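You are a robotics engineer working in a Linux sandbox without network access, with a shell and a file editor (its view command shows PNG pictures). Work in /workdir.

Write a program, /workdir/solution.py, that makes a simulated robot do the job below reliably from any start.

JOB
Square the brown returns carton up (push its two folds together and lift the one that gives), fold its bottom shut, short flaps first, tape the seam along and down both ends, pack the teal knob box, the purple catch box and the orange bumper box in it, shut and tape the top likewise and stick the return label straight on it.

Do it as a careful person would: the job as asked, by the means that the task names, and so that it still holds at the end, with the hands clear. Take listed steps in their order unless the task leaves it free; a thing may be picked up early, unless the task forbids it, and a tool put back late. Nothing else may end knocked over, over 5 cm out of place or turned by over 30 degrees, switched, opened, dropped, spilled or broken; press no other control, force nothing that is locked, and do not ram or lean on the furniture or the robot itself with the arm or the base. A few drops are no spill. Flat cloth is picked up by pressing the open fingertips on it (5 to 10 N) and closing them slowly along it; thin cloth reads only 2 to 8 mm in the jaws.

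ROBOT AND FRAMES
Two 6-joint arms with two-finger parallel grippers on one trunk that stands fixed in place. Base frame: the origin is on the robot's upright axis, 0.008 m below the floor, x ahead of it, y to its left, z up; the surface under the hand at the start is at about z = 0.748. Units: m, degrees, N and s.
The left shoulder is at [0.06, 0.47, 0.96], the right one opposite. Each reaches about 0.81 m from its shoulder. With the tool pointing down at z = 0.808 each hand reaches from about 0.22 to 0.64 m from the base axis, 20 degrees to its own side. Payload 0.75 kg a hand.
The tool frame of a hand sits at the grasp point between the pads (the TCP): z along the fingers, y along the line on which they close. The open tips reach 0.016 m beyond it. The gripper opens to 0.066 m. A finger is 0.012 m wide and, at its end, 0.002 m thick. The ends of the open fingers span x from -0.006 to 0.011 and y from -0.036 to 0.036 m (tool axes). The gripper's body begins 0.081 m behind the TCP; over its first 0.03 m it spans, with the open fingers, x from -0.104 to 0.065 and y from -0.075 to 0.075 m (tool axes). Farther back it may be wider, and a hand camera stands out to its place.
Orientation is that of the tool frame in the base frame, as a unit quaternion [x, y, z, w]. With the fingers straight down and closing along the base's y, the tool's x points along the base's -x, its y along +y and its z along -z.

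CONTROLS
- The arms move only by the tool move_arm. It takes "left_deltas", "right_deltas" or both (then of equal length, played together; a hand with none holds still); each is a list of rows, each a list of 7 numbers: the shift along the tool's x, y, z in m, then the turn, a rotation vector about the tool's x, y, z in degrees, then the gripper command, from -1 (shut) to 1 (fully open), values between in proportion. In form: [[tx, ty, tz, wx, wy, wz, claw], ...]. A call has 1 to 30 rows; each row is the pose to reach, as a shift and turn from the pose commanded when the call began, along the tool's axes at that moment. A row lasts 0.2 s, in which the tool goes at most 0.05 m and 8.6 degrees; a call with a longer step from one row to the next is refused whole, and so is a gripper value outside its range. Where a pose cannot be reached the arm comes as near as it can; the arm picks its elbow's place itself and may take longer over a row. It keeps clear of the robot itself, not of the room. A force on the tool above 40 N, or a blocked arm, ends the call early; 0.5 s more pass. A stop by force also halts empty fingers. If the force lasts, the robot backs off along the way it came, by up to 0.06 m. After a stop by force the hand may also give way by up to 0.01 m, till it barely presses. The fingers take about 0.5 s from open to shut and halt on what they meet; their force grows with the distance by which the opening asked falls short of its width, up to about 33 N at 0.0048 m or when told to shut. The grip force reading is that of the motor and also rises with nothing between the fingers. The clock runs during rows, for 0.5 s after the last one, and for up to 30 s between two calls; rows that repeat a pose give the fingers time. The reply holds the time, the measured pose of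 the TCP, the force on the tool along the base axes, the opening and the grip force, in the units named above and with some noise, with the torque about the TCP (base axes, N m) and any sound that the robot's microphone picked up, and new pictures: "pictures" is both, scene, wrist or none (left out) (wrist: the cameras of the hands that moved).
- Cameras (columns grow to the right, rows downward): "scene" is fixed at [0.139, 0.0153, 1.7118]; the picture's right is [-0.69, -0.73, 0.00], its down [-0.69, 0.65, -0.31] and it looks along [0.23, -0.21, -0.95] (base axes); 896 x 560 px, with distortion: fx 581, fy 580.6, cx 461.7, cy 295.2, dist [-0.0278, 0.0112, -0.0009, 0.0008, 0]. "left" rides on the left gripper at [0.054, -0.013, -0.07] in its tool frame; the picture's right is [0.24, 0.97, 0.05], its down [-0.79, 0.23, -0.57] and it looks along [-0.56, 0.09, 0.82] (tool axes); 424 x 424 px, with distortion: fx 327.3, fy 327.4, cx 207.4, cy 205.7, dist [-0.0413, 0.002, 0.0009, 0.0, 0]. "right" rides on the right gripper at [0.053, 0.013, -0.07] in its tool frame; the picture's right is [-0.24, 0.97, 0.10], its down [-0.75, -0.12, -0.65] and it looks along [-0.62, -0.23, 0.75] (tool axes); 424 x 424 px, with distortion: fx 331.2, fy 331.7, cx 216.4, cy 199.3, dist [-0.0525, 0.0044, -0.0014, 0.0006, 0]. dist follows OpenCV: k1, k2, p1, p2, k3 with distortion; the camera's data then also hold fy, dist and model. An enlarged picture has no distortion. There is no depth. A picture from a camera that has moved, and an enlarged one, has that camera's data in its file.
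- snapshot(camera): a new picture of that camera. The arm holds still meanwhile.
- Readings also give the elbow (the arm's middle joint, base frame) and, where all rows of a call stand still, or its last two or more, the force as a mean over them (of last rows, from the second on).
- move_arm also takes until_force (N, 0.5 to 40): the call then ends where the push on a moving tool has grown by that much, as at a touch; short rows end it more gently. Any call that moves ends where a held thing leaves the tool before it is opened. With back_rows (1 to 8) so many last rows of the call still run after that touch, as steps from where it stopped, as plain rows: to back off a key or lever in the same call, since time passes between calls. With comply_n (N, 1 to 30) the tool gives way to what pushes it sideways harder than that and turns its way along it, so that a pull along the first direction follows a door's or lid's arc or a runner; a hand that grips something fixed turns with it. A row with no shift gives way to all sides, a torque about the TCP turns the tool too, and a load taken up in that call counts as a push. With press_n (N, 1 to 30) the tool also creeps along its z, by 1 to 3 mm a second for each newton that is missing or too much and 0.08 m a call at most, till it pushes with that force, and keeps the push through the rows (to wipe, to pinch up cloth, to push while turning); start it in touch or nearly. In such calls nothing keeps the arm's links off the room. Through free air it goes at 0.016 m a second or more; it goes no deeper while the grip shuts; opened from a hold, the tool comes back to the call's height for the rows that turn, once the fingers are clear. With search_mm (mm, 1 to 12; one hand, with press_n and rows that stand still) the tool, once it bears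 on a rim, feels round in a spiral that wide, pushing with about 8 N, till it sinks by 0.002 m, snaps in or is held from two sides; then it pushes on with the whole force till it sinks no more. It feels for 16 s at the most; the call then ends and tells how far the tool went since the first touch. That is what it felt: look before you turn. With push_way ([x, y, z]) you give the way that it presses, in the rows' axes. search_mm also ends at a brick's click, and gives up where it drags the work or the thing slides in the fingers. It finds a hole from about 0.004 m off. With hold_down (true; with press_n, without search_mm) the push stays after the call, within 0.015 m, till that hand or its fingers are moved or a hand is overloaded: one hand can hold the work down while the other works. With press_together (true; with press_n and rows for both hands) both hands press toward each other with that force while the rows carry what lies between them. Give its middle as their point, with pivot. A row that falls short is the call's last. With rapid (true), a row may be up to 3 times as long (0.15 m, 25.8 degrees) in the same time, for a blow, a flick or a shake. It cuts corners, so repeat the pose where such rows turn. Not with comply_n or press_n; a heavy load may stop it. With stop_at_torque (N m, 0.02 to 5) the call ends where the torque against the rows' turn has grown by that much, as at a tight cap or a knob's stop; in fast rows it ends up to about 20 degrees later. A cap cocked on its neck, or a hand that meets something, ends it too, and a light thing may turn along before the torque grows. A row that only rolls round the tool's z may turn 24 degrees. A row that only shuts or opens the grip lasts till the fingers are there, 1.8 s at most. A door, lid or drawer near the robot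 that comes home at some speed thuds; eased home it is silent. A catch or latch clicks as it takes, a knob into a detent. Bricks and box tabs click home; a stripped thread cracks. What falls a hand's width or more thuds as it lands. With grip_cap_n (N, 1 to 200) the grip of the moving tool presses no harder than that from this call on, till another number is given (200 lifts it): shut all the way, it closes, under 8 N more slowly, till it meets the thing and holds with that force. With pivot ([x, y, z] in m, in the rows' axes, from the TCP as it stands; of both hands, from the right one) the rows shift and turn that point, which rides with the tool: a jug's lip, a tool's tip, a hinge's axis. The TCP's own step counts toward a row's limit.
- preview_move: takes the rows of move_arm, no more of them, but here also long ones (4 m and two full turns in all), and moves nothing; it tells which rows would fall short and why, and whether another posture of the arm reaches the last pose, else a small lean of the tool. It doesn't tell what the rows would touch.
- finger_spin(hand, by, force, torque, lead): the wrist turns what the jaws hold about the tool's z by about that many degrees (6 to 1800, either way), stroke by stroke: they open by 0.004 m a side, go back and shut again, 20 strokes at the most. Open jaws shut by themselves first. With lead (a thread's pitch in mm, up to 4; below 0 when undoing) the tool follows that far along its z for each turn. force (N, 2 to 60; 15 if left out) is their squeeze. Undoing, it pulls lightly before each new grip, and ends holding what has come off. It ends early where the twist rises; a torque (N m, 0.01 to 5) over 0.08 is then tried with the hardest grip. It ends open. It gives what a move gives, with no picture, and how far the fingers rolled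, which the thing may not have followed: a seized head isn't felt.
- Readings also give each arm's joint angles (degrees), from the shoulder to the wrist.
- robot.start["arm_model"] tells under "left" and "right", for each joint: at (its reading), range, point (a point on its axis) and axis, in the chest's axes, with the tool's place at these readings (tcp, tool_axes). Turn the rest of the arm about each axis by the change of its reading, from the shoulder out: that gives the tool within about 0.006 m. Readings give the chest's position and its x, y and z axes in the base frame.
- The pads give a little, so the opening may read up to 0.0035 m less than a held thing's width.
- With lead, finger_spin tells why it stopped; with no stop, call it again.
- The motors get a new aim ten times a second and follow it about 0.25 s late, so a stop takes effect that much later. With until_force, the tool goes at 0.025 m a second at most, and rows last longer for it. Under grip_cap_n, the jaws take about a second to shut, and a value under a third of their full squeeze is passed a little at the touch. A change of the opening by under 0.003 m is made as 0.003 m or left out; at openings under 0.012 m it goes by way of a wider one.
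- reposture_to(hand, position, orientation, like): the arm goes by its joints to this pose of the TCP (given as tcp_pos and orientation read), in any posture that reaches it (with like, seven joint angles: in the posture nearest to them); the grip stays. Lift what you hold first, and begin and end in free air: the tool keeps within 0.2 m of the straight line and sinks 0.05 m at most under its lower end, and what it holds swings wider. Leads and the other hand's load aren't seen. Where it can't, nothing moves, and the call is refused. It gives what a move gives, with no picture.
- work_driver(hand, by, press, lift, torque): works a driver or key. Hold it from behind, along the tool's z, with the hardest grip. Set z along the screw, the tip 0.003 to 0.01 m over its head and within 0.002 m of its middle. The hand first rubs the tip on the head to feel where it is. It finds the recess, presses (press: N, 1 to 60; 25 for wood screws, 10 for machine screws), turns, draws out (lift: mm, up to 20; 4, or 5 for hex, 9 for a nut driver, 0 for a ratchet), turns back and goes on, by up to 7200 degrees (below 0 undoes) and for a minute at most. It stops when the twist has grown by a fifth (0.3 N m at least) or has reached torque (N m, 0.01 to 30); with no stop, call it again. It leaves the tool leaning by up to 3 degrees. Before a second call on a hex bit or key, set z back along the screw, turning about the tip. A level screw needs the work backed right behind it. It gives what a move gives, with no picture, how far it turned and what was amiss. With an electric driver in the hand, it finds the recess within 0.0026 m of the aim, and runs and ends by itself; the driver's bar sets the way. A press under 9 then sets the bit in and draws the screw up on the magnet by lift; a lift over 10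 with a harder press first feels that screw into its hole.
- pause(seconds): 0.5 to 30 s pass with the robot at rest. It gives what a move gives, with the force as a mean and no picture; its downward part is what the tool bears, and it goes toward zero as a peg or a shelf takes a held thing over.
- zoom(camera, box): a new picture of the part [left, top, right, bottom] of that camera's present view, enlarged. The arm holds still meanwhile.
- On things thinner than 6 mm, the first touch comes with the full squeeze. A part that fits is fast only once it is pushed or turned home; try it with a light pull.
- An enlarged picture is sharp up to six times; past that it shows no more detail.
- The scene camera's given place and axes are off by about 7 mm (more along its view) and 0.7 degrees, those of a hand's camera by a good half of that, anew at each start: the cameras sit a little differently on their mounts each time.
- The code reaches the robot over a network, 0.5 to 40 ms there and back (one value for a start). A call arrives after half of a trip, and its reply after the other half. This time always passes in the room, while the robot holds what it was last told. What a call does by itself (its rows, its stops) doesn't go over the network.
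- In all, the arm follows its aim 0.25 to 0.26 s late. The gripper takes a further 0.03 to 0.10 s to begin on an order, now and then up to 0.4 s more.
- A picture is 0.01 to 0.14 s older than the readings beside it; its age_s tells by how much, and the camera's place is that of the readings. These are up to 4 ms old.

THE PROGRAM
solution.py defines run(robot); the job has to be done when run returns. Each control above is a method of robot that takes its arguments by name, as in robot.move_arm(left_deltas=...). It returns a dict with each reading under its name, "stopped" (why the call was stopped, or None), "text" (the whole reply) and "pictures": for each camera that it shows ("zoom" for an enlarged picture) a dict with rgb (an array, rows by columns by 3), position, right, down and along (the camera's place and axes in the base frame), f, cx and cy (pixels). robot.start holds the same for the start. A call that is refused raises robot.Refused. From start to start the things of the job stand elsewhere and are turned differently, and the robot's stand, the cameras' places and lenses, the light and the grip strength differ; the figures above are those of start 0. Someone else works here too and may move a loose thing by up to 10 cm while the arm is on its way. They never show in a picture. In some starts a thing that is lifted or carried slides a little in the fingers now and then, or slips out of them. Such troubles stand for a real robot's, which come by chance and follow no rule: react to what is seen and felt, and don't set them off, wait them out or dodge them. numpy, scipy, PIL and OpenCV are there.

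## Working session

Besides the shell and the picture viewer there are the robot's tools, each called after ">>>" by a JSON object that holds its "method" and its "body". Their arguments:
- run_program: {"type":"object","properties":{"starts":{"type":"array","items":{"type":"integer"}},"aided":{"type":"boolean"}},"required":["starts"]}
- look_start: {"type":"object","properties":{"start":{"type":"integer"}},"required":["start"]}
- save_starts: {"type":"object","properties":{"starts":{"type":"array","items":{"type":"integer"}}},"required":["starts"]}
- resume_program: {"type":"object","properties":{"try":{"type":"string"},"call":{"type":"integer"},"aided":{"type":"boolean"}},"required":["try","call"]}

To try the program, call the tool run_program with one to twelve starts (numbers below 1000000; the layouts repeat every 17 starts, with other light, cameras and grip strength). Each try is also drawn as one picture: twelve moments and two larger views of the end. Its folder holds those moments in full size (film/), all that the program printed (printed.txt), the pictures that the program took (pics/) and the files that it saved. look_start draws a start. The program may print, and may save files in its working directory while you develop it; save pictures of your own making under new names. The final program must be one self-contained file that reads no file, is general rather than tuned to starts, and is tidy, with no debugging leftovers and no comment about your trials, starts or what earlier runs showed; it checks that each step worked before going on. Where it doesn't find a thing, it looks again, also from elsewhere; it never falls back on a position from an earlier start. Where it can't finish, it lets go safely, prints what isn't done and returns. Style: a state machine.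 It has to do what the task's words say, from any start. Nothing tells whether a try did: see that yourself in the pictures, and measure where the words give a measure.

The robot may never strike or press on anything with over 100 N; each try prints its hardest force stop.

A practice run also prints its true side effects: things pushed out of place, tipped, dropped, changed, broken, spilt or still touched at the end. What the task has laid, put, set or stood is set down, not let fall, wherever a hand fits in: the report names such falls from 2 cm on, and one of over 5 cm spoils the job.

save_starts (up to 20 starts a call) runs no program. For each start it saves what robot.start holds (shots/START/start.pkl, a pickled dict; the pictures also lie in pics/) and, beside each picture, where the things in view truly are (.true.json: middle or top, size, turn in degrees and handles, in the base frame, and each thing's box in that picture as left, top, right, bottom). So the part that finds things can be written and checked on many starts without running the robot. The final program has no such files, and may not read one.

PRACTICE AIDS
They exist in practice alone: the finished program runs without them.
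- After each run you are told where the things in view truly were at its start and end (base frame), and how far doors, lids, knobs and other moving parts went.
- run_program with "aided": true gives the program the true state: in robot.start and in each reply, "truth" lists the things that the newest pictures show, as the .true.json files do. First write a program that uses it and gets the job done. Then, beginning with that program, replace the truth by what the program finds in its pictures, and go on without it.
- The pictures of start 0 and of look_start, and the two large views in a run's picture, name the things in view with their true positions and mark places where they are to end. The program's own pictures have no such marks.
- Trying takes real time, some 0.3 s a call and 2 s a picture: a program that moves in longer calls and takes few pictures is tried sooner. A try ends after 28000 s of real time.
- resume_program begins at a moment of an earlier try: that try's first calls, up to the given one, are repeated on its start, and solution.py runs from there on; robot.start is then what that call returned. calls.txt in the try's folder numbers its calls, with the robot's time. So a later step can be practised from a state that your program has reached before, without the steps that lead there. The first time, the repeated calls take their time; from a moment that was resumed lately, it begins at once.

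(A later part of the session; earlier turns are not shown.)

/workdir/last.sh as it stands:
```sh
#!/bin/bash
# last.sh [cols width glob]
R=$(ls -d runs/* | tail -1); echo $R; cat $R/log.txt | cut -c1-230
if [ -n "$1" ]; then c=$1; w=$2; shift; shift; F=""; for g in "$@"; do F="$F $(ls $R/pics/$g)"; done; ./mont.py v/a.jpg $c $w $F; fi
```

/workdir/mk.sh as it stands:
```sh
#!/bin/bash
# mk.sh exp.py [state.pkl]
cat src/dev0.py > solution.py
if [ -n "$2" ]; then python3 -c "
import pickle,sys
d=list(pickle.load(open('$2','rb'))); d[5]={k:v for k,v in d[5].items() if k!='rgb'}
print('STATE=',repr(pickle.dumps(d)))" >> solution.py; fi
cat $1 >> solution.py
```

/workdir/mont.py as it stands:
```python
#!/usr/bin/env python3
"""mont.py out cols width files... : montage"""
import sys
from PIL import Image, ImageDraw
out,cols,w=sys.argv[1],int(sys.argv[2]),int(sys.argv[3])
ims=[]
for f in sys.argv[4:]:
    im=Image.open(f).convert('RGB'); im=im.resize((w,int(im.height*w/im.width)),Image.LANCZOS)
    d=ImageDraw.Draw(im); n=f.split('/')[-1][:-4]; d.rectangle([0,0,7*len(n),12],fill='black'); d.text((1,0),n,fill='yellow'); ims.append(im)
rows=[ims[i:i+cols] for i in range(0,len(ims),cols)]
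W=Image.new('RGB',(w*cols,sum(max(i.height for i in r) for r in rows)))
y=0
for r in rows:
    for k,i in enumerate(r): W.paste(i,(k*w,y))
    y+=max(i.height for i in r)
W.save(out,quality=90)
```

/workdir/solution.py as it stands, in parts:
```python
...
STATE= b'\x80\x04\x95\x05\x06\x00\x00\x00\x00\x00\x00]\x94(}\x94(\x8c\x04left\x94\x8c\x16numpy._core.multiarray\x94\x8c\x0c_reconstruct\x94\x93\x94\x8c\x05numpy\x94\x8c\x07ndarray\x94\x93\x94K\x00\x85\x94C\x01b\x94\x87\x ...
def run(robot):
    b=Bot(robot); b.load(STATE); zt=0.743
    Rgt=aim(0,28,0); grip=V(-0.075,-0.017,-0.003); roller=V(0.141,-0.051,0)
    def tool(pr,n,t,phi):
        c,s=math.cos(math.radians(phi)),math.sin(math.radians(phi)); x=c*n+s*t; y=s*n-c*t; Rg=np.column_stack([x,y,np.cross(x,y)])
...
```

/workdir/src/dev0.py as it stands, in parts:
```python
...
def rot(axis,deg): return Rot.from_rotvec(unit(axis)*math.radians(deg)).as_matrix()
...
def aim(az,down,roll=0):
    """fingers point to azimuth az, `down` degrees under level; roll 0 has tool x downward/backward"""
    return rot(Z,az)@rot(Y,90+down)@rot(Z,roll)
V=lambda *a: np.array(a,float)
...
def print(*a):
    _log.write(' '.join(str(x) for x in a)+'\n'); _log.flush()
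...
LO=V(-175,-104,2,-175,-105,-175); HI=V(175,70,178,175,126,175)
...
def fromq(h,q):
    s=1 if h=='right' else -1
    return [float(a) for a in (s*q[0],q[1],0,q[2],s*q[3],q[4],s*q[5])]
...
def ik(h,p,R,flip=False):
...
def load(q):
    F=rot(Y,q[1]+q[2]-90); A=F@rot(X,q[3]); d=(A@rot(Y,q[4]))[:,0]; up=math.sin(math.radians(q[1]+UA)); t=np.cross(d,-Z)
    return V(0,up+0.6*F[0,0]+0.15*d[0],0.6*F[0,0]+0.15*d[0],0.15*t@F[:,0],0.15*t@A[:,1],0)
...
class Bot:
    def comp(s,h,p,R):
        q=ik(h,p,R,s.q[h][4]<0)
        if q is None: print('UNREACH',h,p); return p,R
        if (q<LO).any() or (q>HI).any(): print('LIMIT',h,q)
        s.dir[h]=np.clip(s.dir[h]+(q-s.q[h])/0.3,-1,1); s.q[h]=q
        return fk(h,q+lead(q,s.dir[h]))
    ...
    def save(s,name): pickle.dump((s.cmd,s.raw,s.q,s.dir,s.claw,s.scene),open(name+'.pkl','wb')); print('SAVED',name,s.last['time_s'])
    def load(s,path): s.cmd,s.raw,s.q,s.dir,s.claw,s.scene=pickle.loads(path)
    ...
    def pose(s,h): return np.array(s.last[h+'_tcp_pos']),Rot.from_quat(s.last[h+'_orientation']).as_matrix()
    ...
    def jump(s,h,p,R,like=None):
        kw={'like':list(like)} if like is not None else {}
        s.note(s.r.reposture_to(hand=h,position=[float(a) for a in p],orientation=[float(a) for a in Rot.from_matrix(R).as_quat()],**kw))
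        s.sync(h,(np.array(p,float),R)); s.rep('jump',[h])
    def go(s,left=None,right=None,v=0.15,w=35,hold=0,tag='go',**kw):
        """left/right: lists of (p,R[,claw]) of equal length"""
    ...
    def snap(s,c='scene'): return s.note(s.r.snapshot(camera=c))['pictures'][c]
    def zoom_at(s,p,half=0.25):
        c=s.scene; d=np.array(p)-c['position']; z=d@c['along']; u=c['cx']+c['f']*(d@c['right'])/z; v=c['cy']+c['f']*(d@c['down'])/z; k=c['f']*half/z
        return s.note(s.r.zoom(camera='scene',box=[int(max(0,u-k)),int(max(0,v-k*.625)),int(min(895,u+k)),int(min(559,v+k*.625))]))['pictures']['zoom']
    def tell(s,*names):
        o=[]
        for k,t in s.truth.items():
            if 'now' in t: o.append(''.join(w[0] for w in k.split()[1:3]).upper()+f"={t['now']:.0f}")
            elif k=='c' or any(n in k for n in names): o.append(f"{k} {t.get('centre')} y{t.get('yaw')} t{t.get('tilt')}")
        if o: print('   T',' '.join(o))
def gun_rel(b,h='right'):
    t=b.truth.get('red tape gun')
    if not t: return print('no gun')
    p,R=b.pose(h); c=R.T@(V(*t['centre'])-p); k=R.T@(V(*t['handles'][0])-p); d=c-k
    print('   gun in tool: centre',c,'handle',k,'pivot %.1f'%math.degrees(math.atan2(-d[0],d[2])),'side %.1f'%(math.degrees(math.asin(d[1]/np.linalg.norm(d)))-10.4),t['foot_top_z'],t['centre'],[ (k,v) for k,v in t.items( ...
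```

View /workdir/v/a.jpg

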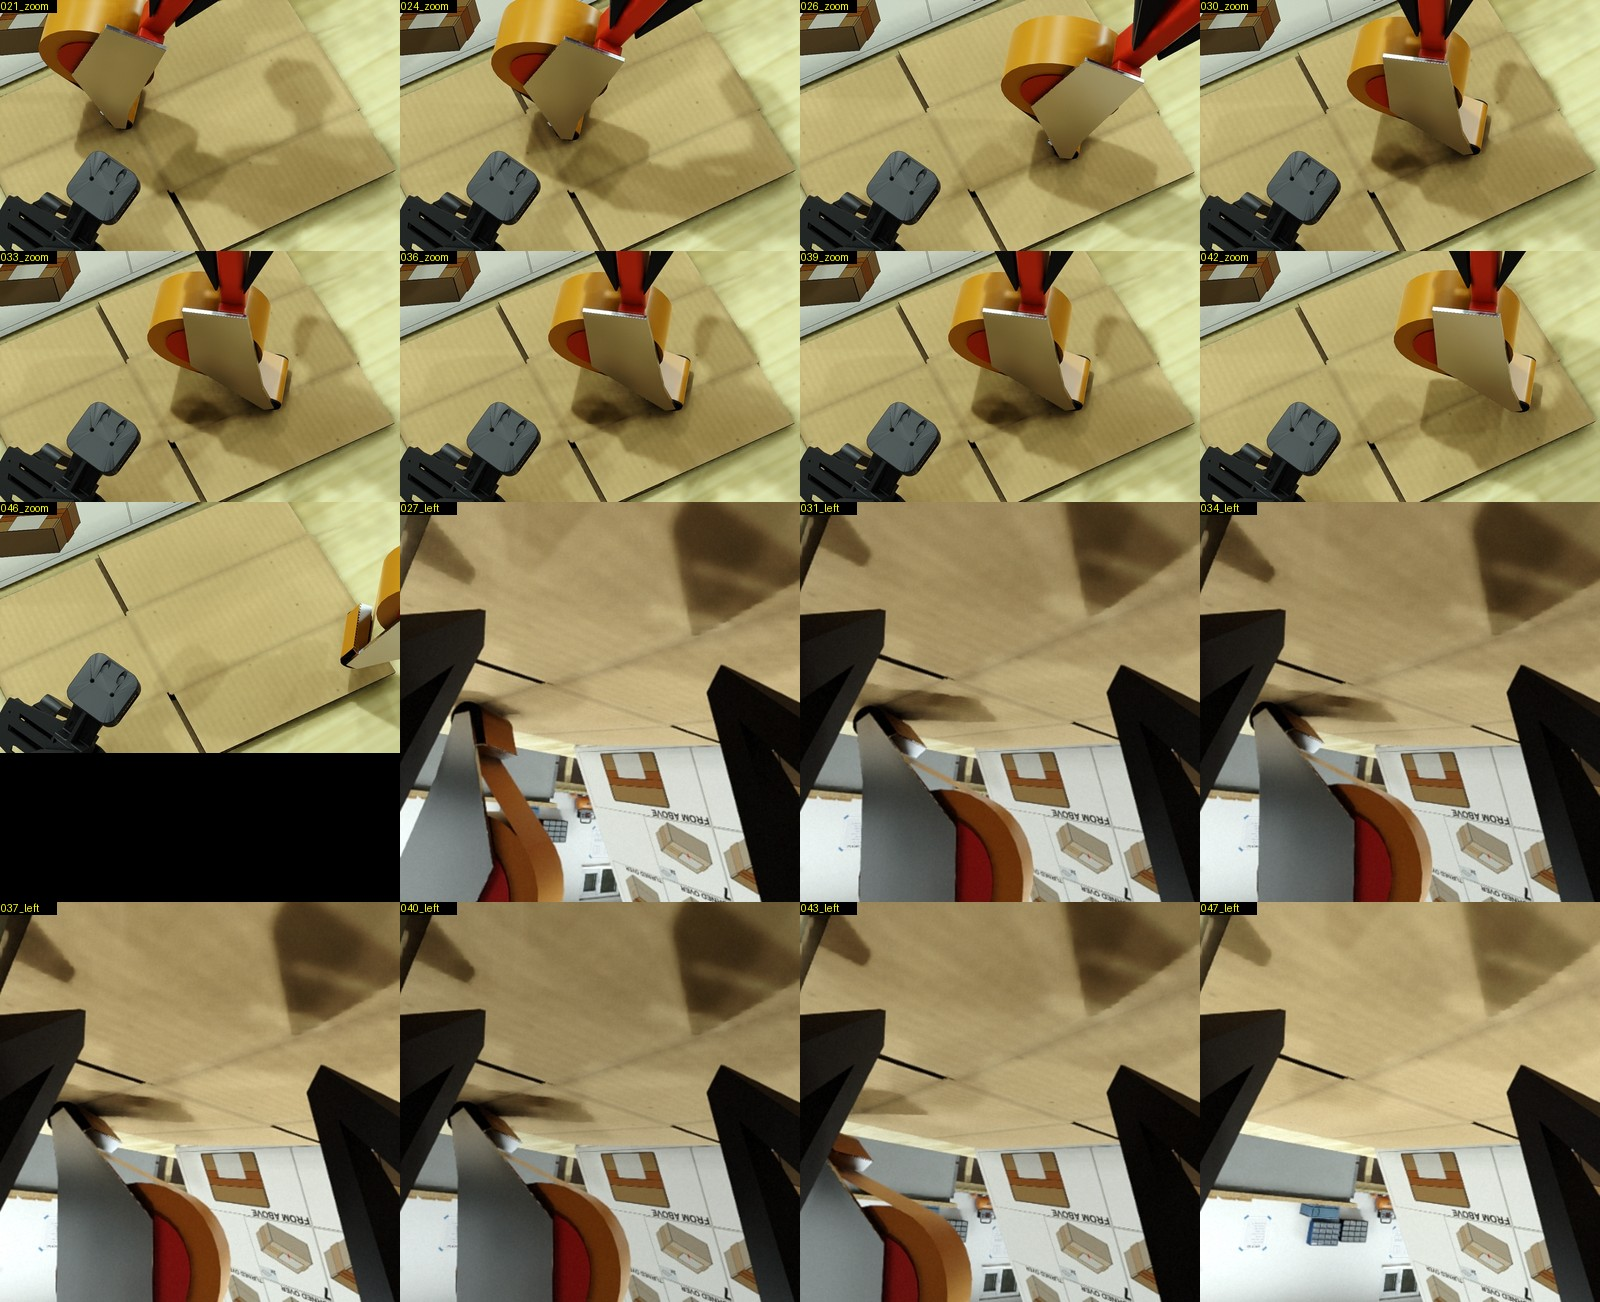

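```bash
cd /workdir; python3 - <<'E'
s=open('src/dev0.py').read()
s=s.replace("if q is None: print('UNREACH',h,p); return p,R","if q is None: raise RuntimeError(f'UNREACH {h} {p}')")
s=s.replace("if (q<LO).any() or (q>HI).any(): print('LIMIT',h,q)","if (q<LO).any() or (q>HI).any(): raise RuntimeError(f'LIMIT {h} {q}')")
s=s.replace("""print('   gun in tool: centre',c,'handle',k,'pivot""","""print('   gun: handle',k,'pivot""").replace(""",t['foot_top_z'],t['centre'],[""",""",t['centre'],[""")
s+='''
GRIP=V(-0.075,-0.017,-0.003); ROLLER=V(0.141,-0.051,0)
def tool(pr,n,t,phi,piv=29):
    c,s=math.cos(math.radians(phi)),math.sin(math.radians(phi)); x=c*n+s*t; y=s*n-c*t; Rg=np.column_stack([x,y,np.cross(x,y)])
    return pr+Rg@(GRIP-ROLLER),Rg@aim(0,piv,0)
'''
open('src/dev0.py','w').write(s)
E
cat > exp/e11.py <<'E'
def run(robot):
    b=Bot(robot); b.load(STATE); zt=0.743
    s=rot(Z,-170)@X; p0=V(0.47,-0.19,zt+0.012+0.012)
    b.jump('left',V(0.4,0.0,zt+0.1),aim(-70,62))
    b.go(left=(V(0.4,0.0,zt+0.016),aim(-70,62)),right=tool(p0+0.02*Z,-Z,s,-20),hold=1)
    def look():
        b.zoom_at(p0+0.08*s+0.03*Z,0.2); gun_rel(b); b.snap('left')
    p0=p0-0.008*Z
    b.go(right=tool(p0,-Z,s,-20),v=0.03,hold=2); look()
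    b.go(right=tool(p0+0.05*s,-Z,s,-20),v=0.04,hold=2); look()
    b.go(right=tool(p0+0.12*s,-Z,s,-20),v=0.04,hold=2); look(); b.save('s1'); b.tell()
    for ph in (10,35,50,60):
        b.go(right=[tool(p0+0.12*s,-Z,s,a) for a in (ph-10,ph-5,ph)],v=0.1,hold=2); look()
    b.go(right=tool(p0+0.12*s+0.04*Z,-Z,s,60),v=0.04,hold=2); look()
    b.go(right=tool(p0+0.15*s+0.07*Z,-Z,s,0),v=0.1,hold=2); look(); b.tell()
E
./mk.sh exp/e11.py runs/017_start2/s1.pkl; cd src; python3 -c "
from dev0 import *
import builtins
s=rot(Z,-170)@X; p0=V(0.47,-0.19,0.76)
for a in (-20,0,30,60): builtins.print(ik('right',*tool(p0+0.12*s,-Z,s,a)))"
```

```text
[ 35.638 -14.227 129.21   29.558  38.583  91.389]
[ 26.816   7.742 101.442  30.753  65.173  95.036]
[ 21.241  50.371  44.247  35.647 105.804 112.816]
None
```

>>> {"method": "resume_program", "body": {"try": "runs/017_start2", "call": 13, "aided": true}}

```text
start 2: the program crashed; ended at 43 s after 17 calls; force stops 1, the hardest at 40 N; side effects: w tape gun is still touched; picture: runs/019_start2/film.png
truly, at the start (base frame, m): brown returns carton middle [0.443, 0.002, 0.745], turned -88.0 degrees; teal knob box middle [0.247, 0.131, 0.761], turned -127.0 degrees; brown returns carton inside top [0.398, 0.0, 0.822], turned -88.0 degrees; purple catch box middle [0.381, 0.179, 0.76], turned -142.0 degrees; orange bumper box middle [0.232, 0.265, 0.758], turned 21.0 degrees; return label middle [0.503, 0.23, 0.818], turned -66.0 degrees; door panel middle [0.395, 0.372, 0.758], turned 7.0 degrees; brown returns carton back bottom flap middle [0.359, -0.151, 0.754], turned to 0.0 degrees (shut 90.0, open 0.0); label feeder middle [0.527, 0.24, 0.781], turned -66.0 degrees; press-in hinge middle [0.521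, 0.408, 0.779], turned -41.0 degrees; brown returns carton front bottom flap middle [0.354, -0.001, 0.745], turned to 0.0 degrees (shut 90.0, open 0.0); brown returns carton back wall middle [0.448, -0.148, 0.754], turned to 178.0 degrees (shut 90.0, open 0.0); brown returns carton left bottom flap middle [0.357, 0.034, 0.752], turned to 0.0 degrees (shut 90.0, open 0.0); door panel middle [0.252, 0.357, 0.758], turned 10.0 degrees; plain stile middle [0.342, 0.469, 0.753], turned -172.0 degrees; brown returns carton left wall middle [0.441, 0.037, 0.752], turned to 2.0 degrees (shut 90.0, open 0.0)
truly, at the end (base frame, m): brown returns carton middle [0.475, -0.015, 0.749], turned -89.0 degrees; teal knob box middle [0.247, 0.131, 0.761], turned -127.0 degrees; brown returns carton inside top [0.431, -0.018, 0.826], turned -89.0 degrees; purple catch box middle [0.381, 0.179, 0.76], turned -142.0 degrees; orange bumper box middle [0.232, 0.265, 0.758], turned 21.0 degrees; return label middle [0.503, 0.23, 0.818], turned -66.0 degrees; brown returns carton left bottom flap middle [0.39, 0.019, 0.757], turned to -0.5 degrees (shut 90.0, open 0.0); brown returns carton front bottom flap middle [0.387, -0.016, 0.749], turned to 0.5 degrees (shut 90.0, open 0.0); red tape gun middle [0.475, -0.19, 0.852], turned -168.0 degrees; brown returns carton left wall middle [0.475, 0.02, 0.757], turned to 2.0 degrees (shut 90.0, open 0.0); brown returns carton back wall middle [0.477, -0.165, 0.753], turned to 178.0 degrees (shut 90.0, open 0.0); brown returns carton left top flap middle [0.56, 0.02, 0.757], turned to 0.0 degrees (shut 90.0, open 0.0); brown returns carton back top flap middle [0.566, -0.165, 0.753], turned to -0.0 degrees (shut 90.0, open 0.0); brown returns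 carton front top flap middle [0.564, -0.015, 0.749], turned to -0.0 degrees (shut 90.0, open 0.0); brown returns carton back bottom flap middle [0.388, -0.166, 0.753], turned to 0.4 degrees (shut 90.0, open 0.0); carton leaflet middle [0.699, -0.088, 0.876], turned -89.0 degrees
truly, parts that move: brown returns carton back bottom flap turns from 90 (shut) to 0 (open) degrees: 0 at the start, 0 to 0.4 on the way, 0.4 at the end; brown returns carton front bottom flap turns from 90 (shut) to 0 (open) degrees: 0 at the start, 0 to 0.5 on the way, 0.5 at the end; brown returns carton back wall turns from 90 (shut) to 0 (open) degrees: 178 at the start, 178 to 178 on the way, 178 at the end; brown returns carton left bottom flap turns from 90 (shut) to 0 (open) degrees: 0 at the start, -0.5 to 0.4 on the way, -0.5 at the end; brown returns carton left wall turns from 90 (shut) to 0 (open) degrees: 2 at the start, 2 to 2 on the way, 2 at the end; brown returns carton left top flap turns from 90 (shut) to 0 (open) degrees: 0 at the start, 0 to 0 on the way, 0 at the end; brown returns carton front top flap turns from 90 (shut) to 0 (open) degrees: 0 at the start, 0 to 0.2 on the way, -0 at the end; brown returns carton back top flap turns from 90 (shut) to 0 (open) degrees: 0 at the start, 0 to 0 on the way, -0 at the end
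Traceback (most recent call last):
  File "solution.py", line 145, in run
    b.go(right=[tool(p0+0.12*s,-Z,s,a) for a in (ph-10,ph-5,ph)],v=0.1,hold=2); look()
    ~~~~^^^^^^^^^^^^^^^^^^^^^^^^^^^^^^^^^^^^^^^^^^^^^^^^^^^^^^^^^^^^^^^^^^^^^^
  File "solution.py", line 101, in go
    p0,R0=s.raw[h]; part=[(*s.comp(h,p,R),c) for p,R,c in rows[h][a:a+30]]; s.raw[h]=part[-1][:2]
                            ~~~~~~^^^^^^^
  File "solution.py", line 52, in comp
    if q is None: raise RuntimeError(f'UNREACH {h} {p}')
                  ^^^^^^^^^^^^^^^^^^^^^^^^^^^^^^^^^^^^^^
RuntimeError: UNREACH right [ 0.514 -0.179  0.903]
```

```bash
cd /workdir; ./last.sh 5 320 '*_zoom.png' '0[2-9]*_left.png' ;  tail -2 runs/$(ls runs | tail -1)/calls.txt
```

```text
runs/019_start2
27.6 jump l p[0.396 0.005 0.832] e[ -4   5 -11] r1.3 F[-6  8  1] w66
28.6 go l p[0.397 0.003 0.825] e[-3  3 66] r1.1 F[ 2 -2 -3] w66
28.6 go r p[ 0.468 -0.076  0.986] e[ 40 118 -16] r39.9 F[-13  -8  -5] w22
   !! {'stopped': 'stopped in row 3 (right hand): the force on the tool passed its limit at 40 N (the readings are from after the stop); the commanded pose is now the measured one', 'stopped in row 3 (right hand)': 'the force on t
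33.7 go r p[ 0.431 -0.193  0.983] e[3 2 9] r1.6 F[ 9  5 -1] w22
   gun: handle [ 0.006 -0.001 -0.018] pivot 29.8 side -0.9 [0.472, -0.189, 0.918] [] []
36.1 go r p[ 0.383 -0.203  0.98 ] e[4 0 6] r2.3 F[8 4 1] w22
   gun: handle [ 0.006 -0.001 -0.018] pivot 30.0 side -1.2 [0.424, -0.2, 0.916] [] []
38.9 go r p[ 0.314 -0.215  0.979] e[4 0 5] r2.3 F[8 5 0] w22
   gun: handle [ 0.005 -0.    -0.018] pivot 30.0 side -1.2 [0.356, -0.212, 0.915] [] []
SAVED s1 38.9
   T c [0.475, -0.015, 0.749] y-89.0 t2 LB=-0 FB=0 LW=2 LT=0 FT=-0 BB=0 BW=178 BT=-0
41.0 go r p[ 0.422 -0.193  0.972] e[1 3 6] r1.5 F[-10  -4  -4] w22
   gun: handle [ 0.005 -0.    -0.018] pivot 30.7 side -0.8 [0.427, -0.198, 0.895] [] []
43.0 go r p[ 0.503 -0.178  0.923] e[2 4 7] r1.4 F[-6 -1 -1] w22
   gun: handle [ 0.004 -0.    -0.018] pivot 30.8 side -0.8 [0.475, -0.19, 0.852] [] []
29 43.0 s zoom
30 43.1 s snapshot
```

View /workdir/v/a.jpg

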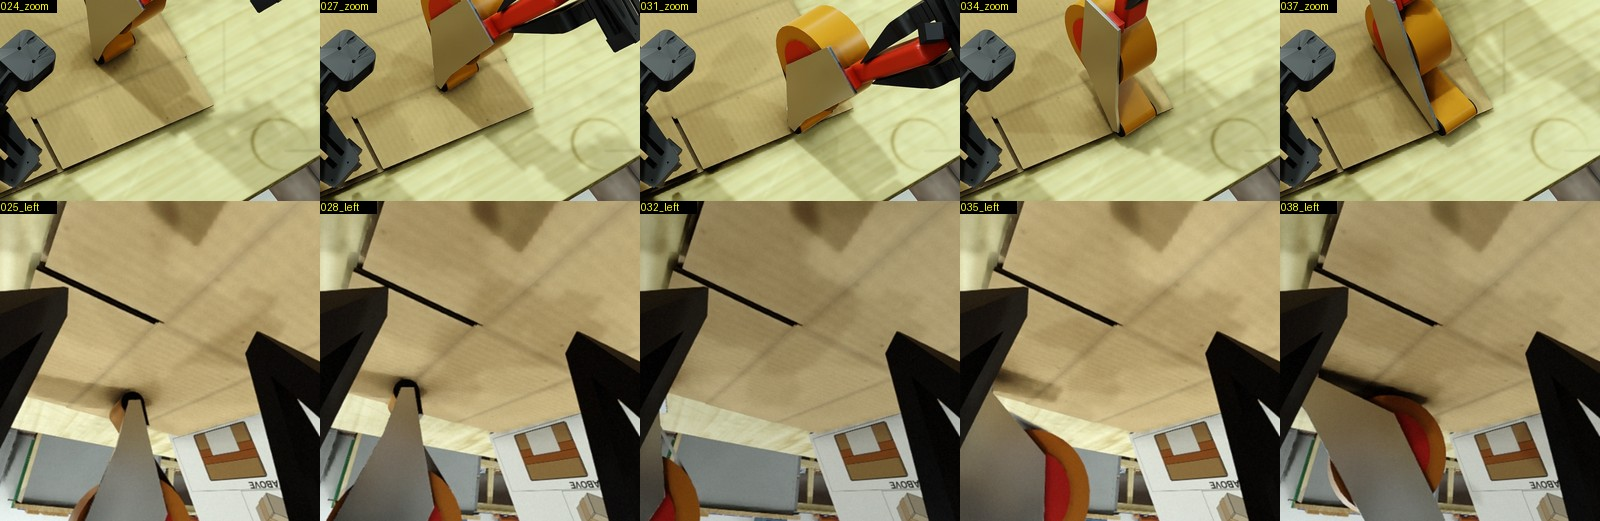

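```bash
cd /workdir; cat > exp/e11.py <<'E'
def run(robot):
    b=Bot(robot); b.scene=b.snap(); zt=0.743
    b.jump('right',*b.pose('right')); b.jump('left',V(0.33,0.12,zt+0.15),aim(-70,62))
    s=rot(Z,-178)@X
    for p0,ph,dz in ((V(0.52,-0.17,zt+0.024),-55,0.016),(V(0.5,0.039,zt+0.022),-55,0.02),(V(0.5,-0.2,zt+0.024),-35,0.02)):
        def look():
            b.zoom_at(p0+0.08*s+0.03*Z,0.2); gun_rel(b)
        b.quiet=True; b.go(right=[tool(p0+0.08*Z,-Z,s,ph),tool(p0+0.02*Z,-Z,s,ph)],hold=1); b.quiet=False
        p0=p0-dz*Z
        b.go(right=tool(p0,-Z,s,ph),v=0.03,hold=6); look()
        b.go(right=tool(p0+0.12*s,-Z,s,ph),v=0.04,hold=2); look()
        b.go(right=tool(p0+0.12*s+0.08*Z,-Z,s,ph),v=0.1); look()
    b.tell()
E
./mk.sh exp/e11.py; cat runs/017_start2/calls.txt
```

```text
1 0.8 s reposture_to
2 1.5 s reposture_to
3 5.6 s move_arm
4 7.2 s move_arm
5 8.7 s move_arm
6 8.7 s snapshot
7 10.7 s move_arm
8 13.2 s move_arm
9 15.8 s move_arm
10 17.3 s move_arm
11 19.8 s reposture_to
12 22.9 s move_arm
13 25.8 s move_arm
14 25.9 s zoom
```

>>> {"method": "resume_program", "body": {"try": "runs/017_start2", "call": 12, "aided": true}}

```text
start 2: the program crashed; ended at 48 s after 17 calls; force stops 0; side effects: w tape gun is still touched; picture: runs/020_start2/film.png
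truly, at the start (base frame, m): brown returns carton middle [0.443, 0.002, 0.745], turned -88.0 degrees; teal knob box middle [0.247, 0.131, 0.761], turned -127.0 degrees; brown returns carton inside top [0.398, 0.0, 0.822], turned -88.0 degrees; purple catch box middle [0.381, 0.179, 0.76], turned -142.0 degrees; orange bumper box middle [0.232, 0.265, 0.758], turned 21.0 degrees; return label middle [0.503, 0.23, 0.818], turned -66.0 degrees; door panel middle [0.395, 0.372, 0.758], turned 7.0 degrees; brown returns carton back bottom flap middle [0.359, -0.151, 0.754], turned to 0.0 degrees (shut 90.0, open 0.0); label feeder middle [0.527, 0.24, 0.781], turned -66.0 degrees; press-in hinge middle [0.521, 0.408, 0.779], turned -41.0 degrees; brown returns carton front bottom flap middle [0.354, -0.001, 0.745], turned to 0.0 degrees (shut 90.0, open 0.0); brown returns carton back wall middle [0.448, -0.148, 0.754], turned to 178.0 degrees (shut 90.0, open 0.0); brown returns carton left bottom flap middle [0.357, 0.034, 0.752], turned to 0.0 degrees (shut 90.0, open 0.0); door panel middle [0.252, 0.357, 0.758], turned 10.0 degrees; plain stile middle [0.342, 0.469, 0.753], turned -172.0 degrees; brown returns carton left wall middle [0.441, 0.037, 0.752], turned to 2.0 degrees (shut 90.0, open 0.0)
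truly, at the end (base frame, m): brown returns carton middle [0.443, 0.002, 0.745], turned -88.0 degrees; teal knob box middle [0.247, 0.131, 0.761], turned -127.0 degrees; purple catch box middle [0.381, 0.179, 0.76], turned -142.0 degrees; orange bumper box middle [0.232, 0.265, 0.758], turned 21.0 degrees; return label middle [0.503, 0.23, 0.818], turned -66.0 degrees; red tape gun middle [0.278, 0.014, 1.01], turned 7.0 degrees; brown returns carton left bottom flap middle [0.357, 0.034, 0.752], turned to 0.0 degrees (shut 90.0, open 0.0); brown returns carton front bottom flap middle [0.354, -0.001, 0.745], turned to 0.0 degrees (shut 90.0, open 0.0); brown returns carton left wall middle [0.441, 0.037, 0.752], turned to 2.0 degrees (shut 90.0, open 0.0); brown returns carton left top flap middle [0.526, 0.04, 0.752], turned to 0.0 degrees (shut 90.0, open 0.0); label feeder middle [0.527, 0.24, 0.781], turned -66.0 degrees; brown returns carton front top flap middle [0.531, 0.005, 0.745], turned to 0.0 degrees (shut 90.0, open 0.0); door panel middle [0.252, 0.357, 0.758], turned 10.0 degrees; door panel middle [0.395, 0.372, 0.758], turned 7.0 degrees; brown returns carton back bottom flap middle [0.359, -0.151, 0.754], turned to 0.0 degrees (shut 90.0, open 0.0); brown returns carton back wall middle [0.448, -0.148, 0.754], turned to 178.0 degrees (shut 90.0, open 0.0)
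truly, parts that move: brown returns carton back bottom flap turns from 90 (shut) to 0 (open) degrees: 0 at the start, 0 to 0 on the way, 0 at the end; brown returns carton front bottom flap turns from 90 (shut) to 0 (open) degrees: 0 at the start, 0 to 0 on the way, 0 at the end; brown returns carton back wall turns from 90 (shut) to 0 (open) degrees: 178 at the start, 178 to 178 on the way, 178 at the end; brown returns carton left bottom flap turns from 90 (shut) to 0 (open) degrees: 0 at the start, 0 to 0 on the way, 0 at the end; brown returns carton left wall turns from 90 (shut) to 0 (open) degrees: 2 at the start, 2 to 2 on the way, 2 at the end; brown returns carton back top flap turns from 90 (shut) to 0 (open) degrees: 0 at the start, 0 to 0 on the way, 0 at the end; brown returns carton left top flap turns from 90 (shut) to 0 (open) degrees: 0 at the start, 0 to 0 on the way, 0 at the end; brown returns carton front top flap turns from 90 (shut) to 0 (open) degrees: 0 at the start, 0 to 0 on the way, 0 at the end
Traceback (most recent call last):
  File "solution.py", line 139, in run
    b.quiet=True; b.go(right=[tool(p0+0.08*Z,-Z,s,ph),tool(p0+0.02*Z,-Z,s,ph)],hold=1); b.quiet=False
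                  ~~~~^^^^^^^^^^^^^^^^^^^^^^^^^^^^^^^^^^^^^^^^^^^^^^^^^^^^^^^^^^^^^^^^
  File "solution.py", line 101, in go
    p0,R0=s.raw[h]; part=[(*s.comp(h,p,R),c) for p,R,c in rows[h][a:a+30]]; s.raw[h]=part[-1][:2]
                            ~~~~~~^^^^^^^
  File "solution.py", line 53, in comp
    if (q<LO).any() or (q>HI).any(): raise RuntimeError(f'LIMIT {h} {q}')
                                     ^^^^^^^^^^^^^^^^^^^^^^^^^^^^^^^^^^^^
RuntimeError: LIMIT right [ 62.404  -4.291 118.925 -47.015  23.331 175.303]
```

```bash
cd /workdir; ./last.sh 3 450 '*_zoom.png'
```

```text
runs/020_start2
23.7 jump r p[ 0.423 -0.335  1.089] e[ 1 -1 -5] r1.2 F[ 1  1 -1] w22
25.6 jump l p[0.329 0.121 0.88 ] e[ -2   1 -13] r1.4 F[ 6 -7 -4] w66
   !! {'right hand out of reach, approached as far as the arm can': "row 9 (row 9: the arm can't take that pose from this posture; short by 0.019 m and 7.0 degrees)"}
31.4 go r p[ 0.364 -0.189  0.967] e[  2 -17  64] r7.1 F[ 1 -1  1] w22
   gun: handle [ 0.006 -0.001 -0.018] pivot 29.1 side -0.6 [0.432, -0.185, 0.93] [] []
35.3 go r p[ 0.246 -0.207  0.975] e[  4 -30  73] r6.5 F[ 5  7 -5] w22
   gun: handle [ 0.008  0.001 -0.018] pivot 28.3 side -1.0 [0.314, -0.2, 0.941] [] []
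36.9 go r p[ 0.248 -0.199  1.052] e[  6 -22  69] r7.3 F[ 0  3 -8] w22
   gun: handle [ 0.007  0.003 -0.018] pivot 28.8 side -0.5 [0.317, -0.193, 1.019] [] []
42.8 go r p[0.327 0.014 0.954] e[-16 -23  57] r6.6 F[-1 -2 -2] w22
   gun: handle [ 0.008  0.001 -0.018] pivot 27.8 side -0.7 [0.393, 0.021, 0.92] [] []
46.7 go r p[0.207 0.003 0.966] e[-15 -30  69] r6.3 F[ 2 12 -8] w22
   gun: handle [ 0.009  0.001 -0.019] pivot 28.5 side -1.3 [0.274, 0.009, 0.932] [] []
48.1 go r p[0.211 0.008 1.043] e[-12 -24  67] r7.0 F[  0   3 -10] w22
   gun: handle [ 0.008  0.002 -0.018] pivot 28.6 side -0.8 [0.278, 0.014, 1.01] [] []
```

View /workdir/v/a.jpg

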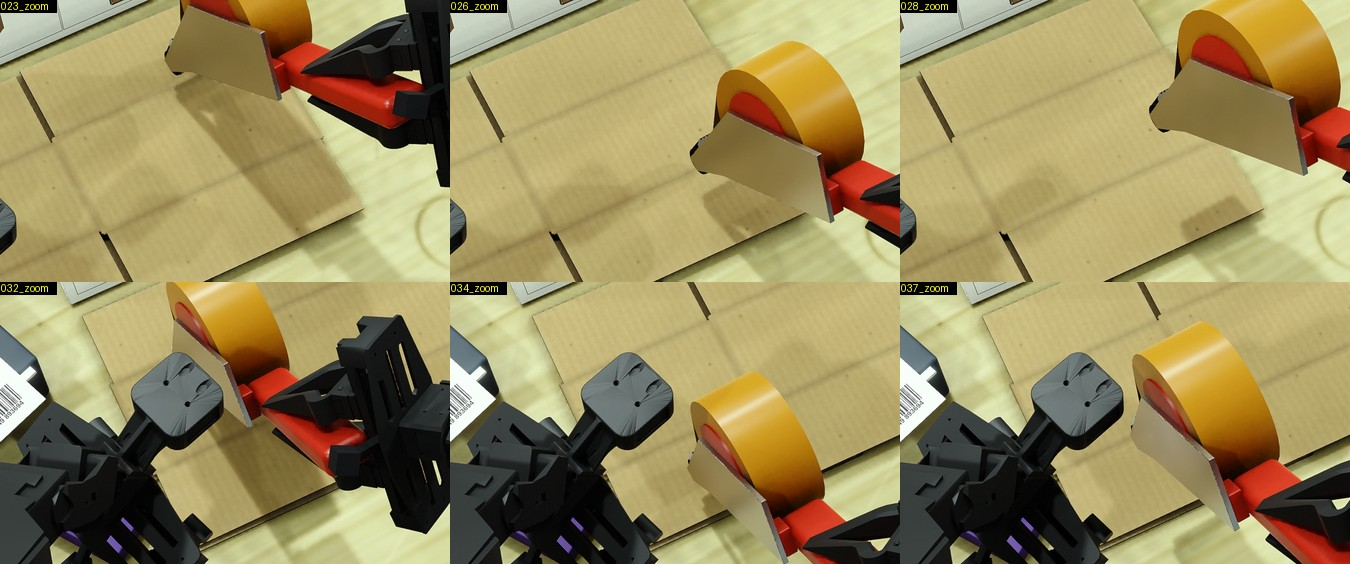

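```bash
cd /workdir/src; python3 - <<'E'
from dev0 import *
import builtins
for az,p0,ph in ((-140,V(0.52,-0.1,0.76),-55),(-178,V(0.5,0.039,0.76),-40),(-178,V(0.5,0.039,0.76),-55),(-178,V(0.5,0.039,0.76),-70)):
    s=rot(Z,az)@X
    for d in (0.08*Z,0*s,0.12*s,0.12*s+0.05*Z): builtins.print(ph,ik('right',*tool(p0+d,-Z,s,ph)))
E
```

```text
-55 [ 19.892   0.077 123.977  79.327  45.555  -1.   ]
-55 [ 19.892  11.222 129.058  95.592  44.823 -23.924]
-55 [  7.995  -4.302 151.336  91.534  52.29  -32.288]
-55 [  7.995 -15.08  147.725  80.56   53.292 -14.237]
-40 [ 61.81   21.93   78.621 -24.548  35.651 153.397]
-40 [ 61.81   26.579  87.11  -36.139  24.243 166.693]
-40 [  76.283   18.575  100.172  -54.743   30.126 -165.318]
-40 [  76.283   14.681   95.601  -44.719   35.625 -177.228]
-55 [  70.548   20.023   95.562  -73.557   30.689 -161.193]
-55 [  70.548   27.951  100.163  -95.314   29.447 -136.154]
-55 [  86.711   23.908  107.442  -88.799   41.979 -131.428]
-55 [  86.711   18.209  105.031  -79.929   42.779 -143.415]
-70 [  77.675   26.268  104.804 -107.765   45.254 -128.791]
-70 [  77.675   37.211  105.082 -117.331   49.584 -114.702]
-70 [  94.576   35.811  108.246 -102.484   59.683 -116.907]
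-70 [  94.576   28.516  108.543  -98.35    58.415 -124.934]
```

```bash
cd /workdir; cat > exp/e11.py <<'E'
def run(robot):
    b=Bot(robot); b.scene=b.snap(); zt=0.743
    b.jump('left',V(0.35,0.4,1.05),aim(0,90))
    for az,p0,ph,dz in ((-140,V(0.52,-0.1,zt+0.024),-55,0.016),(-178,V(0.5,0.039,zt+0.022),-55,0.02)):
        s=rot(Z,az)@X
        def look():
            b.zoom_at(p0+0.08*s+0.03*Z,0.2); gun_rel(b)
        T=tool(p0+0.08*Z,-Z,s,ph); b.jump('right',*T,like=fromq('right',ik('right',*T)))
        b.quiet=True; b.go(right=[tool(p0+0.02*Z,-Z,s,ph)],hold=1); b.quiet=False
        p0=p0-dz*Z
        b.go(right=tool(p0,-Z,s,ph),v=0.03,hold=6); look()
        b.go(right=tool(p0+0.12*s,-Z,s,ph),v=0.04,hold=2); look()
        b.go(right=tool(p0+0.12*s+0.08*Z,-Z,s,ph),v=0.1); look()
    b.tell()
E
./mk.sh exp/e11.py
```

```text
(no output)
```

>>> {"method": "resume_program", "body": {"try": "runs/017_start2", "call": 12, "aided": true}}

```text
start 2: the program crashed; ended at 37 s after 11 calls; force stops 0; side effects: w tape gun is still touched; picture: runs/021_start2/film.png
truly, at the start (base frame, m): brown returns carton middle [0.443, 0.002, 0.745], turned -88.0 degrees; teal knob box middle [0.247, 0.131, 0.761], turned -127.0 degrees; brown returns carton inside top [0.398, 0.0, 0.822], turned -88.0 degrees; purple catch box middle [0.381, 0.179, 0.76], turned -142.0 degrees; orange bumper box middle [0.232, 0.265, 0.758], turned 21.0 degrees; return label middle [0.503, 0.23, 0.818], turned -66.0 degrees; door panel middle [0.395, 0.372, 0.758], turned 7.0 degrees; brown returns carton back bottom flap middle [0.359, -0.151, 0.754], turned to 0.0 degrees (shut 90.0, open 0.0); label feeder middle [0.527, 0.24, 0.781], turned -66.0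 degrees; press-in hinge middle [0.521, 0.408, 0.779], turned -41.0 degrees; brown returns carton front bottom flap middle [0.354, -0.001, 0.745], turned to 0.0 degrees (shut 90.0, open 0.0); brown returns carton back wall middle [0.448, -0.148, 0.754], turned to 178.0 degrees (shut 90.0, open 0.0); brown returns carton left bottom flap middle [0.357, 0.034, 0.752], turned to 0.0 degrees (shut 90.0, open 0.0); door panel middle [0.252, 0.357, 0.758], turned 10.0 degrees; plain stile middle [0.342, 0.469, 0.753], turned -172.0 degrees; brown returns carton left wall middle [0.441, 0.037, 0.752], turned to 2.0 degrees (shut 90.0, open 0.0)
truly, at the end (base frame, m): brown returns carton middle [0.443, 0.002, 0.745], turned -88.0 degrees; teal knob box middle [0.247, 0.131, 0.761], turned -127.0 degrees; brown returns carton inside top [0.398, 0.0, 0.822], turned -88.0 degrees; purple catch box middle [0.381, 0.179, 0.76], turned -142.0 degrees; orange bumper box middle [0.232, 0.265, 0.758], turned 21.0 degrees; return label middle [0.503, 0.23, 0.818], turned -66.0 degrees; red tape gun middle [0.358, -0.234, 0.944], turned 41.0 degrees; brown returns carton back bottom flap middle [0.359, -0.151, 0.754], turned to 0.0 degrees (shut 90.0, open 0.0); door panel middle [0.395, 0.372, 0.758], turned 7.0 degrees; plain stile middle [0.342, 0.469, 0.753], turned -172.0 degrees; brown returns carton back wall middle [0.448, -0.148, 0.754], turned to 178.0 degrees (shut 90.0, open 0.0); door panel middle [0.252, 0.357, 0.758], turned 10.0 degrees; press-in hinge middle [0.521, 0.408, 0.779], turned -41.0 degrees; brown returns carton back top flap middle [0.536, -0.145, 0.754], turned to 0.4 degrees (shut 90.0, open 0.0); label feeder middle [0.527, 0.24, 0.781], turned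 -66.0 degrees; brown returns carton front bottom flap middle [0.354, -0.001, 0.745], turned to 0.0 degrees (shut 90.0, open 0.0)
truly, parts that move: brown returns carton back bottom flap turns from 90 (shut) to 0 (open) degrees: 0 at the start, 0 to 0 on the way, 0 at the end; brown returns carton front bottom flap turns from 90 (shut) to 0 (open) degrees: 0 at the start, 0 to 0 on the way, 0 at the end; brown returns carton back wall turns from 90 (shut) to 0 (open) degrees: 178 at the start, 178 to 178 on the way, 178 at the end; brown returns carton left bottom flap turns from 90 (shut) to 0 (open) degrees: 0 at the start, 0 to 0 on the way, 0 at the end; brown returns carton left wall turns from 90 (shut) to 0 (open) degrees: 2 at the start, 2 to 2 on the way, 2 at the end; brown returns carton left top flap turns from 90 (shut) to 0 (open) degrees: 0 at the start, 0 to 0 on the way, 0 at the end; brown returns carton front top flap turns from 90 (shut) to 0 (open) degrees: 0 at the start, 0 to 0 on the way, 0 at the end; brown returns carton right bottom flap turns from 90 (shut) to 0 (open) degrees: -0 at the start, -0 to -0 on the way, 0 at the end
Traceback (most recent call last):
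  File "solution.py", line 139, in run
    T=tool(p0+0.08*Z,-Z,s,ph); b.jump('right',*T,like=fromq('right',ik('right',*T)))
                               ~~~~~~^^^^^^^^^^^^^^^^^^^^^^^^^^^^^^^^^^^^^^^^^^^^^^^
  File "solution.py", line 80, in jump
    s.note(s.r.reposture_to(hand=h,position=[float(a) for a in p],orientation=[float(a) for a in Rot.from_matrix(R).as_quat()],**kw))
           ~~~~~~~~~~~~~~~~^^^^^^^^^^^^^^^^^^^^^^^^^^^^^^^^^^^^^^^^^^^^^^^^^^^^^^^^^^^^^^^^^^^^^^^^^^^^^^^^^^^^^^^^^^^^^^^^^^^^^^^^^
Refused: it found no way there; nothing moved
```

```bash
cd /workdir; ./last.sh 3 450 '*_zoom.png'
```

```text
runs/021_start2
25.5 jump l p[0.349 0.4   1.04 ] e[ -1   0 -10] r1.5 F[ 2  0 -4] w66
27.4 jump r p[ 0.396 -0.201  0.98 ] e[ -1  -2 -18] r3.5 F[10  3 -6] w22
31.5 go r p[ 0.398 -0.197  0.906] e[1 2 3] r2.0 F[-1  0  6] w22
   gun: handle [ 0.008 -0.001 -0.016] pivot 28.3 side 3.6 [0.454, -0.149, 0.883] [] []
35.5 go r p[ 0.305 -0.276  0.904] e[0 0 2] r1.4 F[ 6  2 -2] w22
   gun: handle [ 0.007 -0.002 -0.017] pivot 28.5 side 3.7 [0.361, -0.23, 0.881] [] []
36.8 go r p[ 0.303 -0.278  0.977] e[-2 -2 -6] r1.5 F[  1   0 -10] w22
   gun: handle [ 0.006 -0.    -0.016] pivot 28.3 side -1.3 [0.358, -0.234, 0.944] [] []
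```

View /workdir/v/a.jpg

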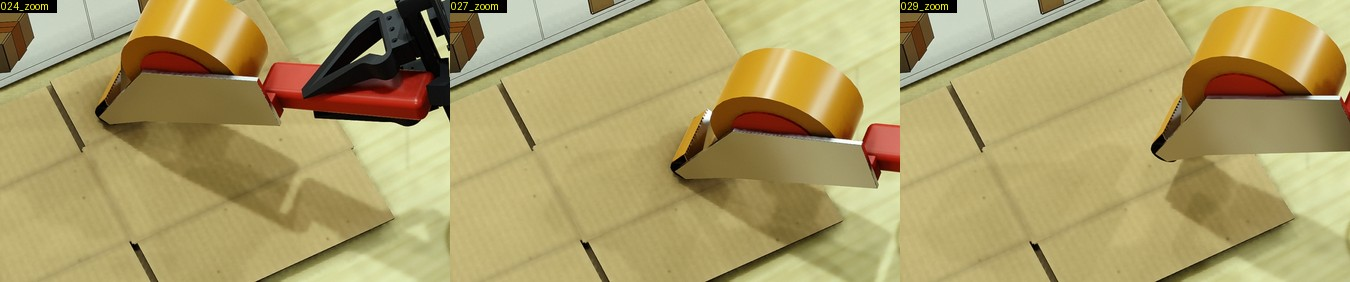

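```bash
cd /workdir
cat > /tmp/lay.py <<'E'
import json,pickle,numpy as np,cv2,math
tiles=[]
for s in range(17):
    T={t['name']:t for t in json.load(open(f'shots/{s}/pics/000_scene.true.json'))['things']}
    st=pickle.load(open(f'shots/{s}/start.pkl','rb')); c=st['pictures']['scene']
    zt=[t['foot_top_z'][0] for n,t in T.items() if n.endswith('box')][0]
    k=300; xs=0.85-np.arange(int(0.75*k))/k; ys=0.5-np.arange(int(1.3*k))/k
    P=np.stack(np.broadcast_arrays(xs[:,None],ys[None,:],zt),-1)-c['position']
    z=P@c['along']; u=c['cx']+c['f']*(P@c['right'])/z; v=c['cy']+c['f']*(P@c['down'])/z
    im=cv2.remap(np.array(c['rgb'],np.uint8)[...,::-1].copy(),u.astype('f4'),v.astype('f4'),1)
    for x in (0.2,0.4,0.6): cv2.line(im,(0,int((0.85-x)*k)),(999,int((0.85-x)*k)),(255,255,0),1)
    for y in (-0.6,-0.4,-0.2,0,0.2): cv2.line(im,(int((0.5-y)*k),0),(int((0.5-y)*k),999),(255,255,0) if y else (0,0,255),1)
    cv2.putText(im,str(s),(3,18),0,0.7,(0,255,0),2); tiles.append(im)
tiles+=[tiles[0]*0]*3
cv2.imwrite('v/a.jpg',np.vstack([np.hstack(tiles[i:i+4]) for i in range(0,20,4)]))
E
python3 /tmp/lay.py
```

```text
(no output)
```

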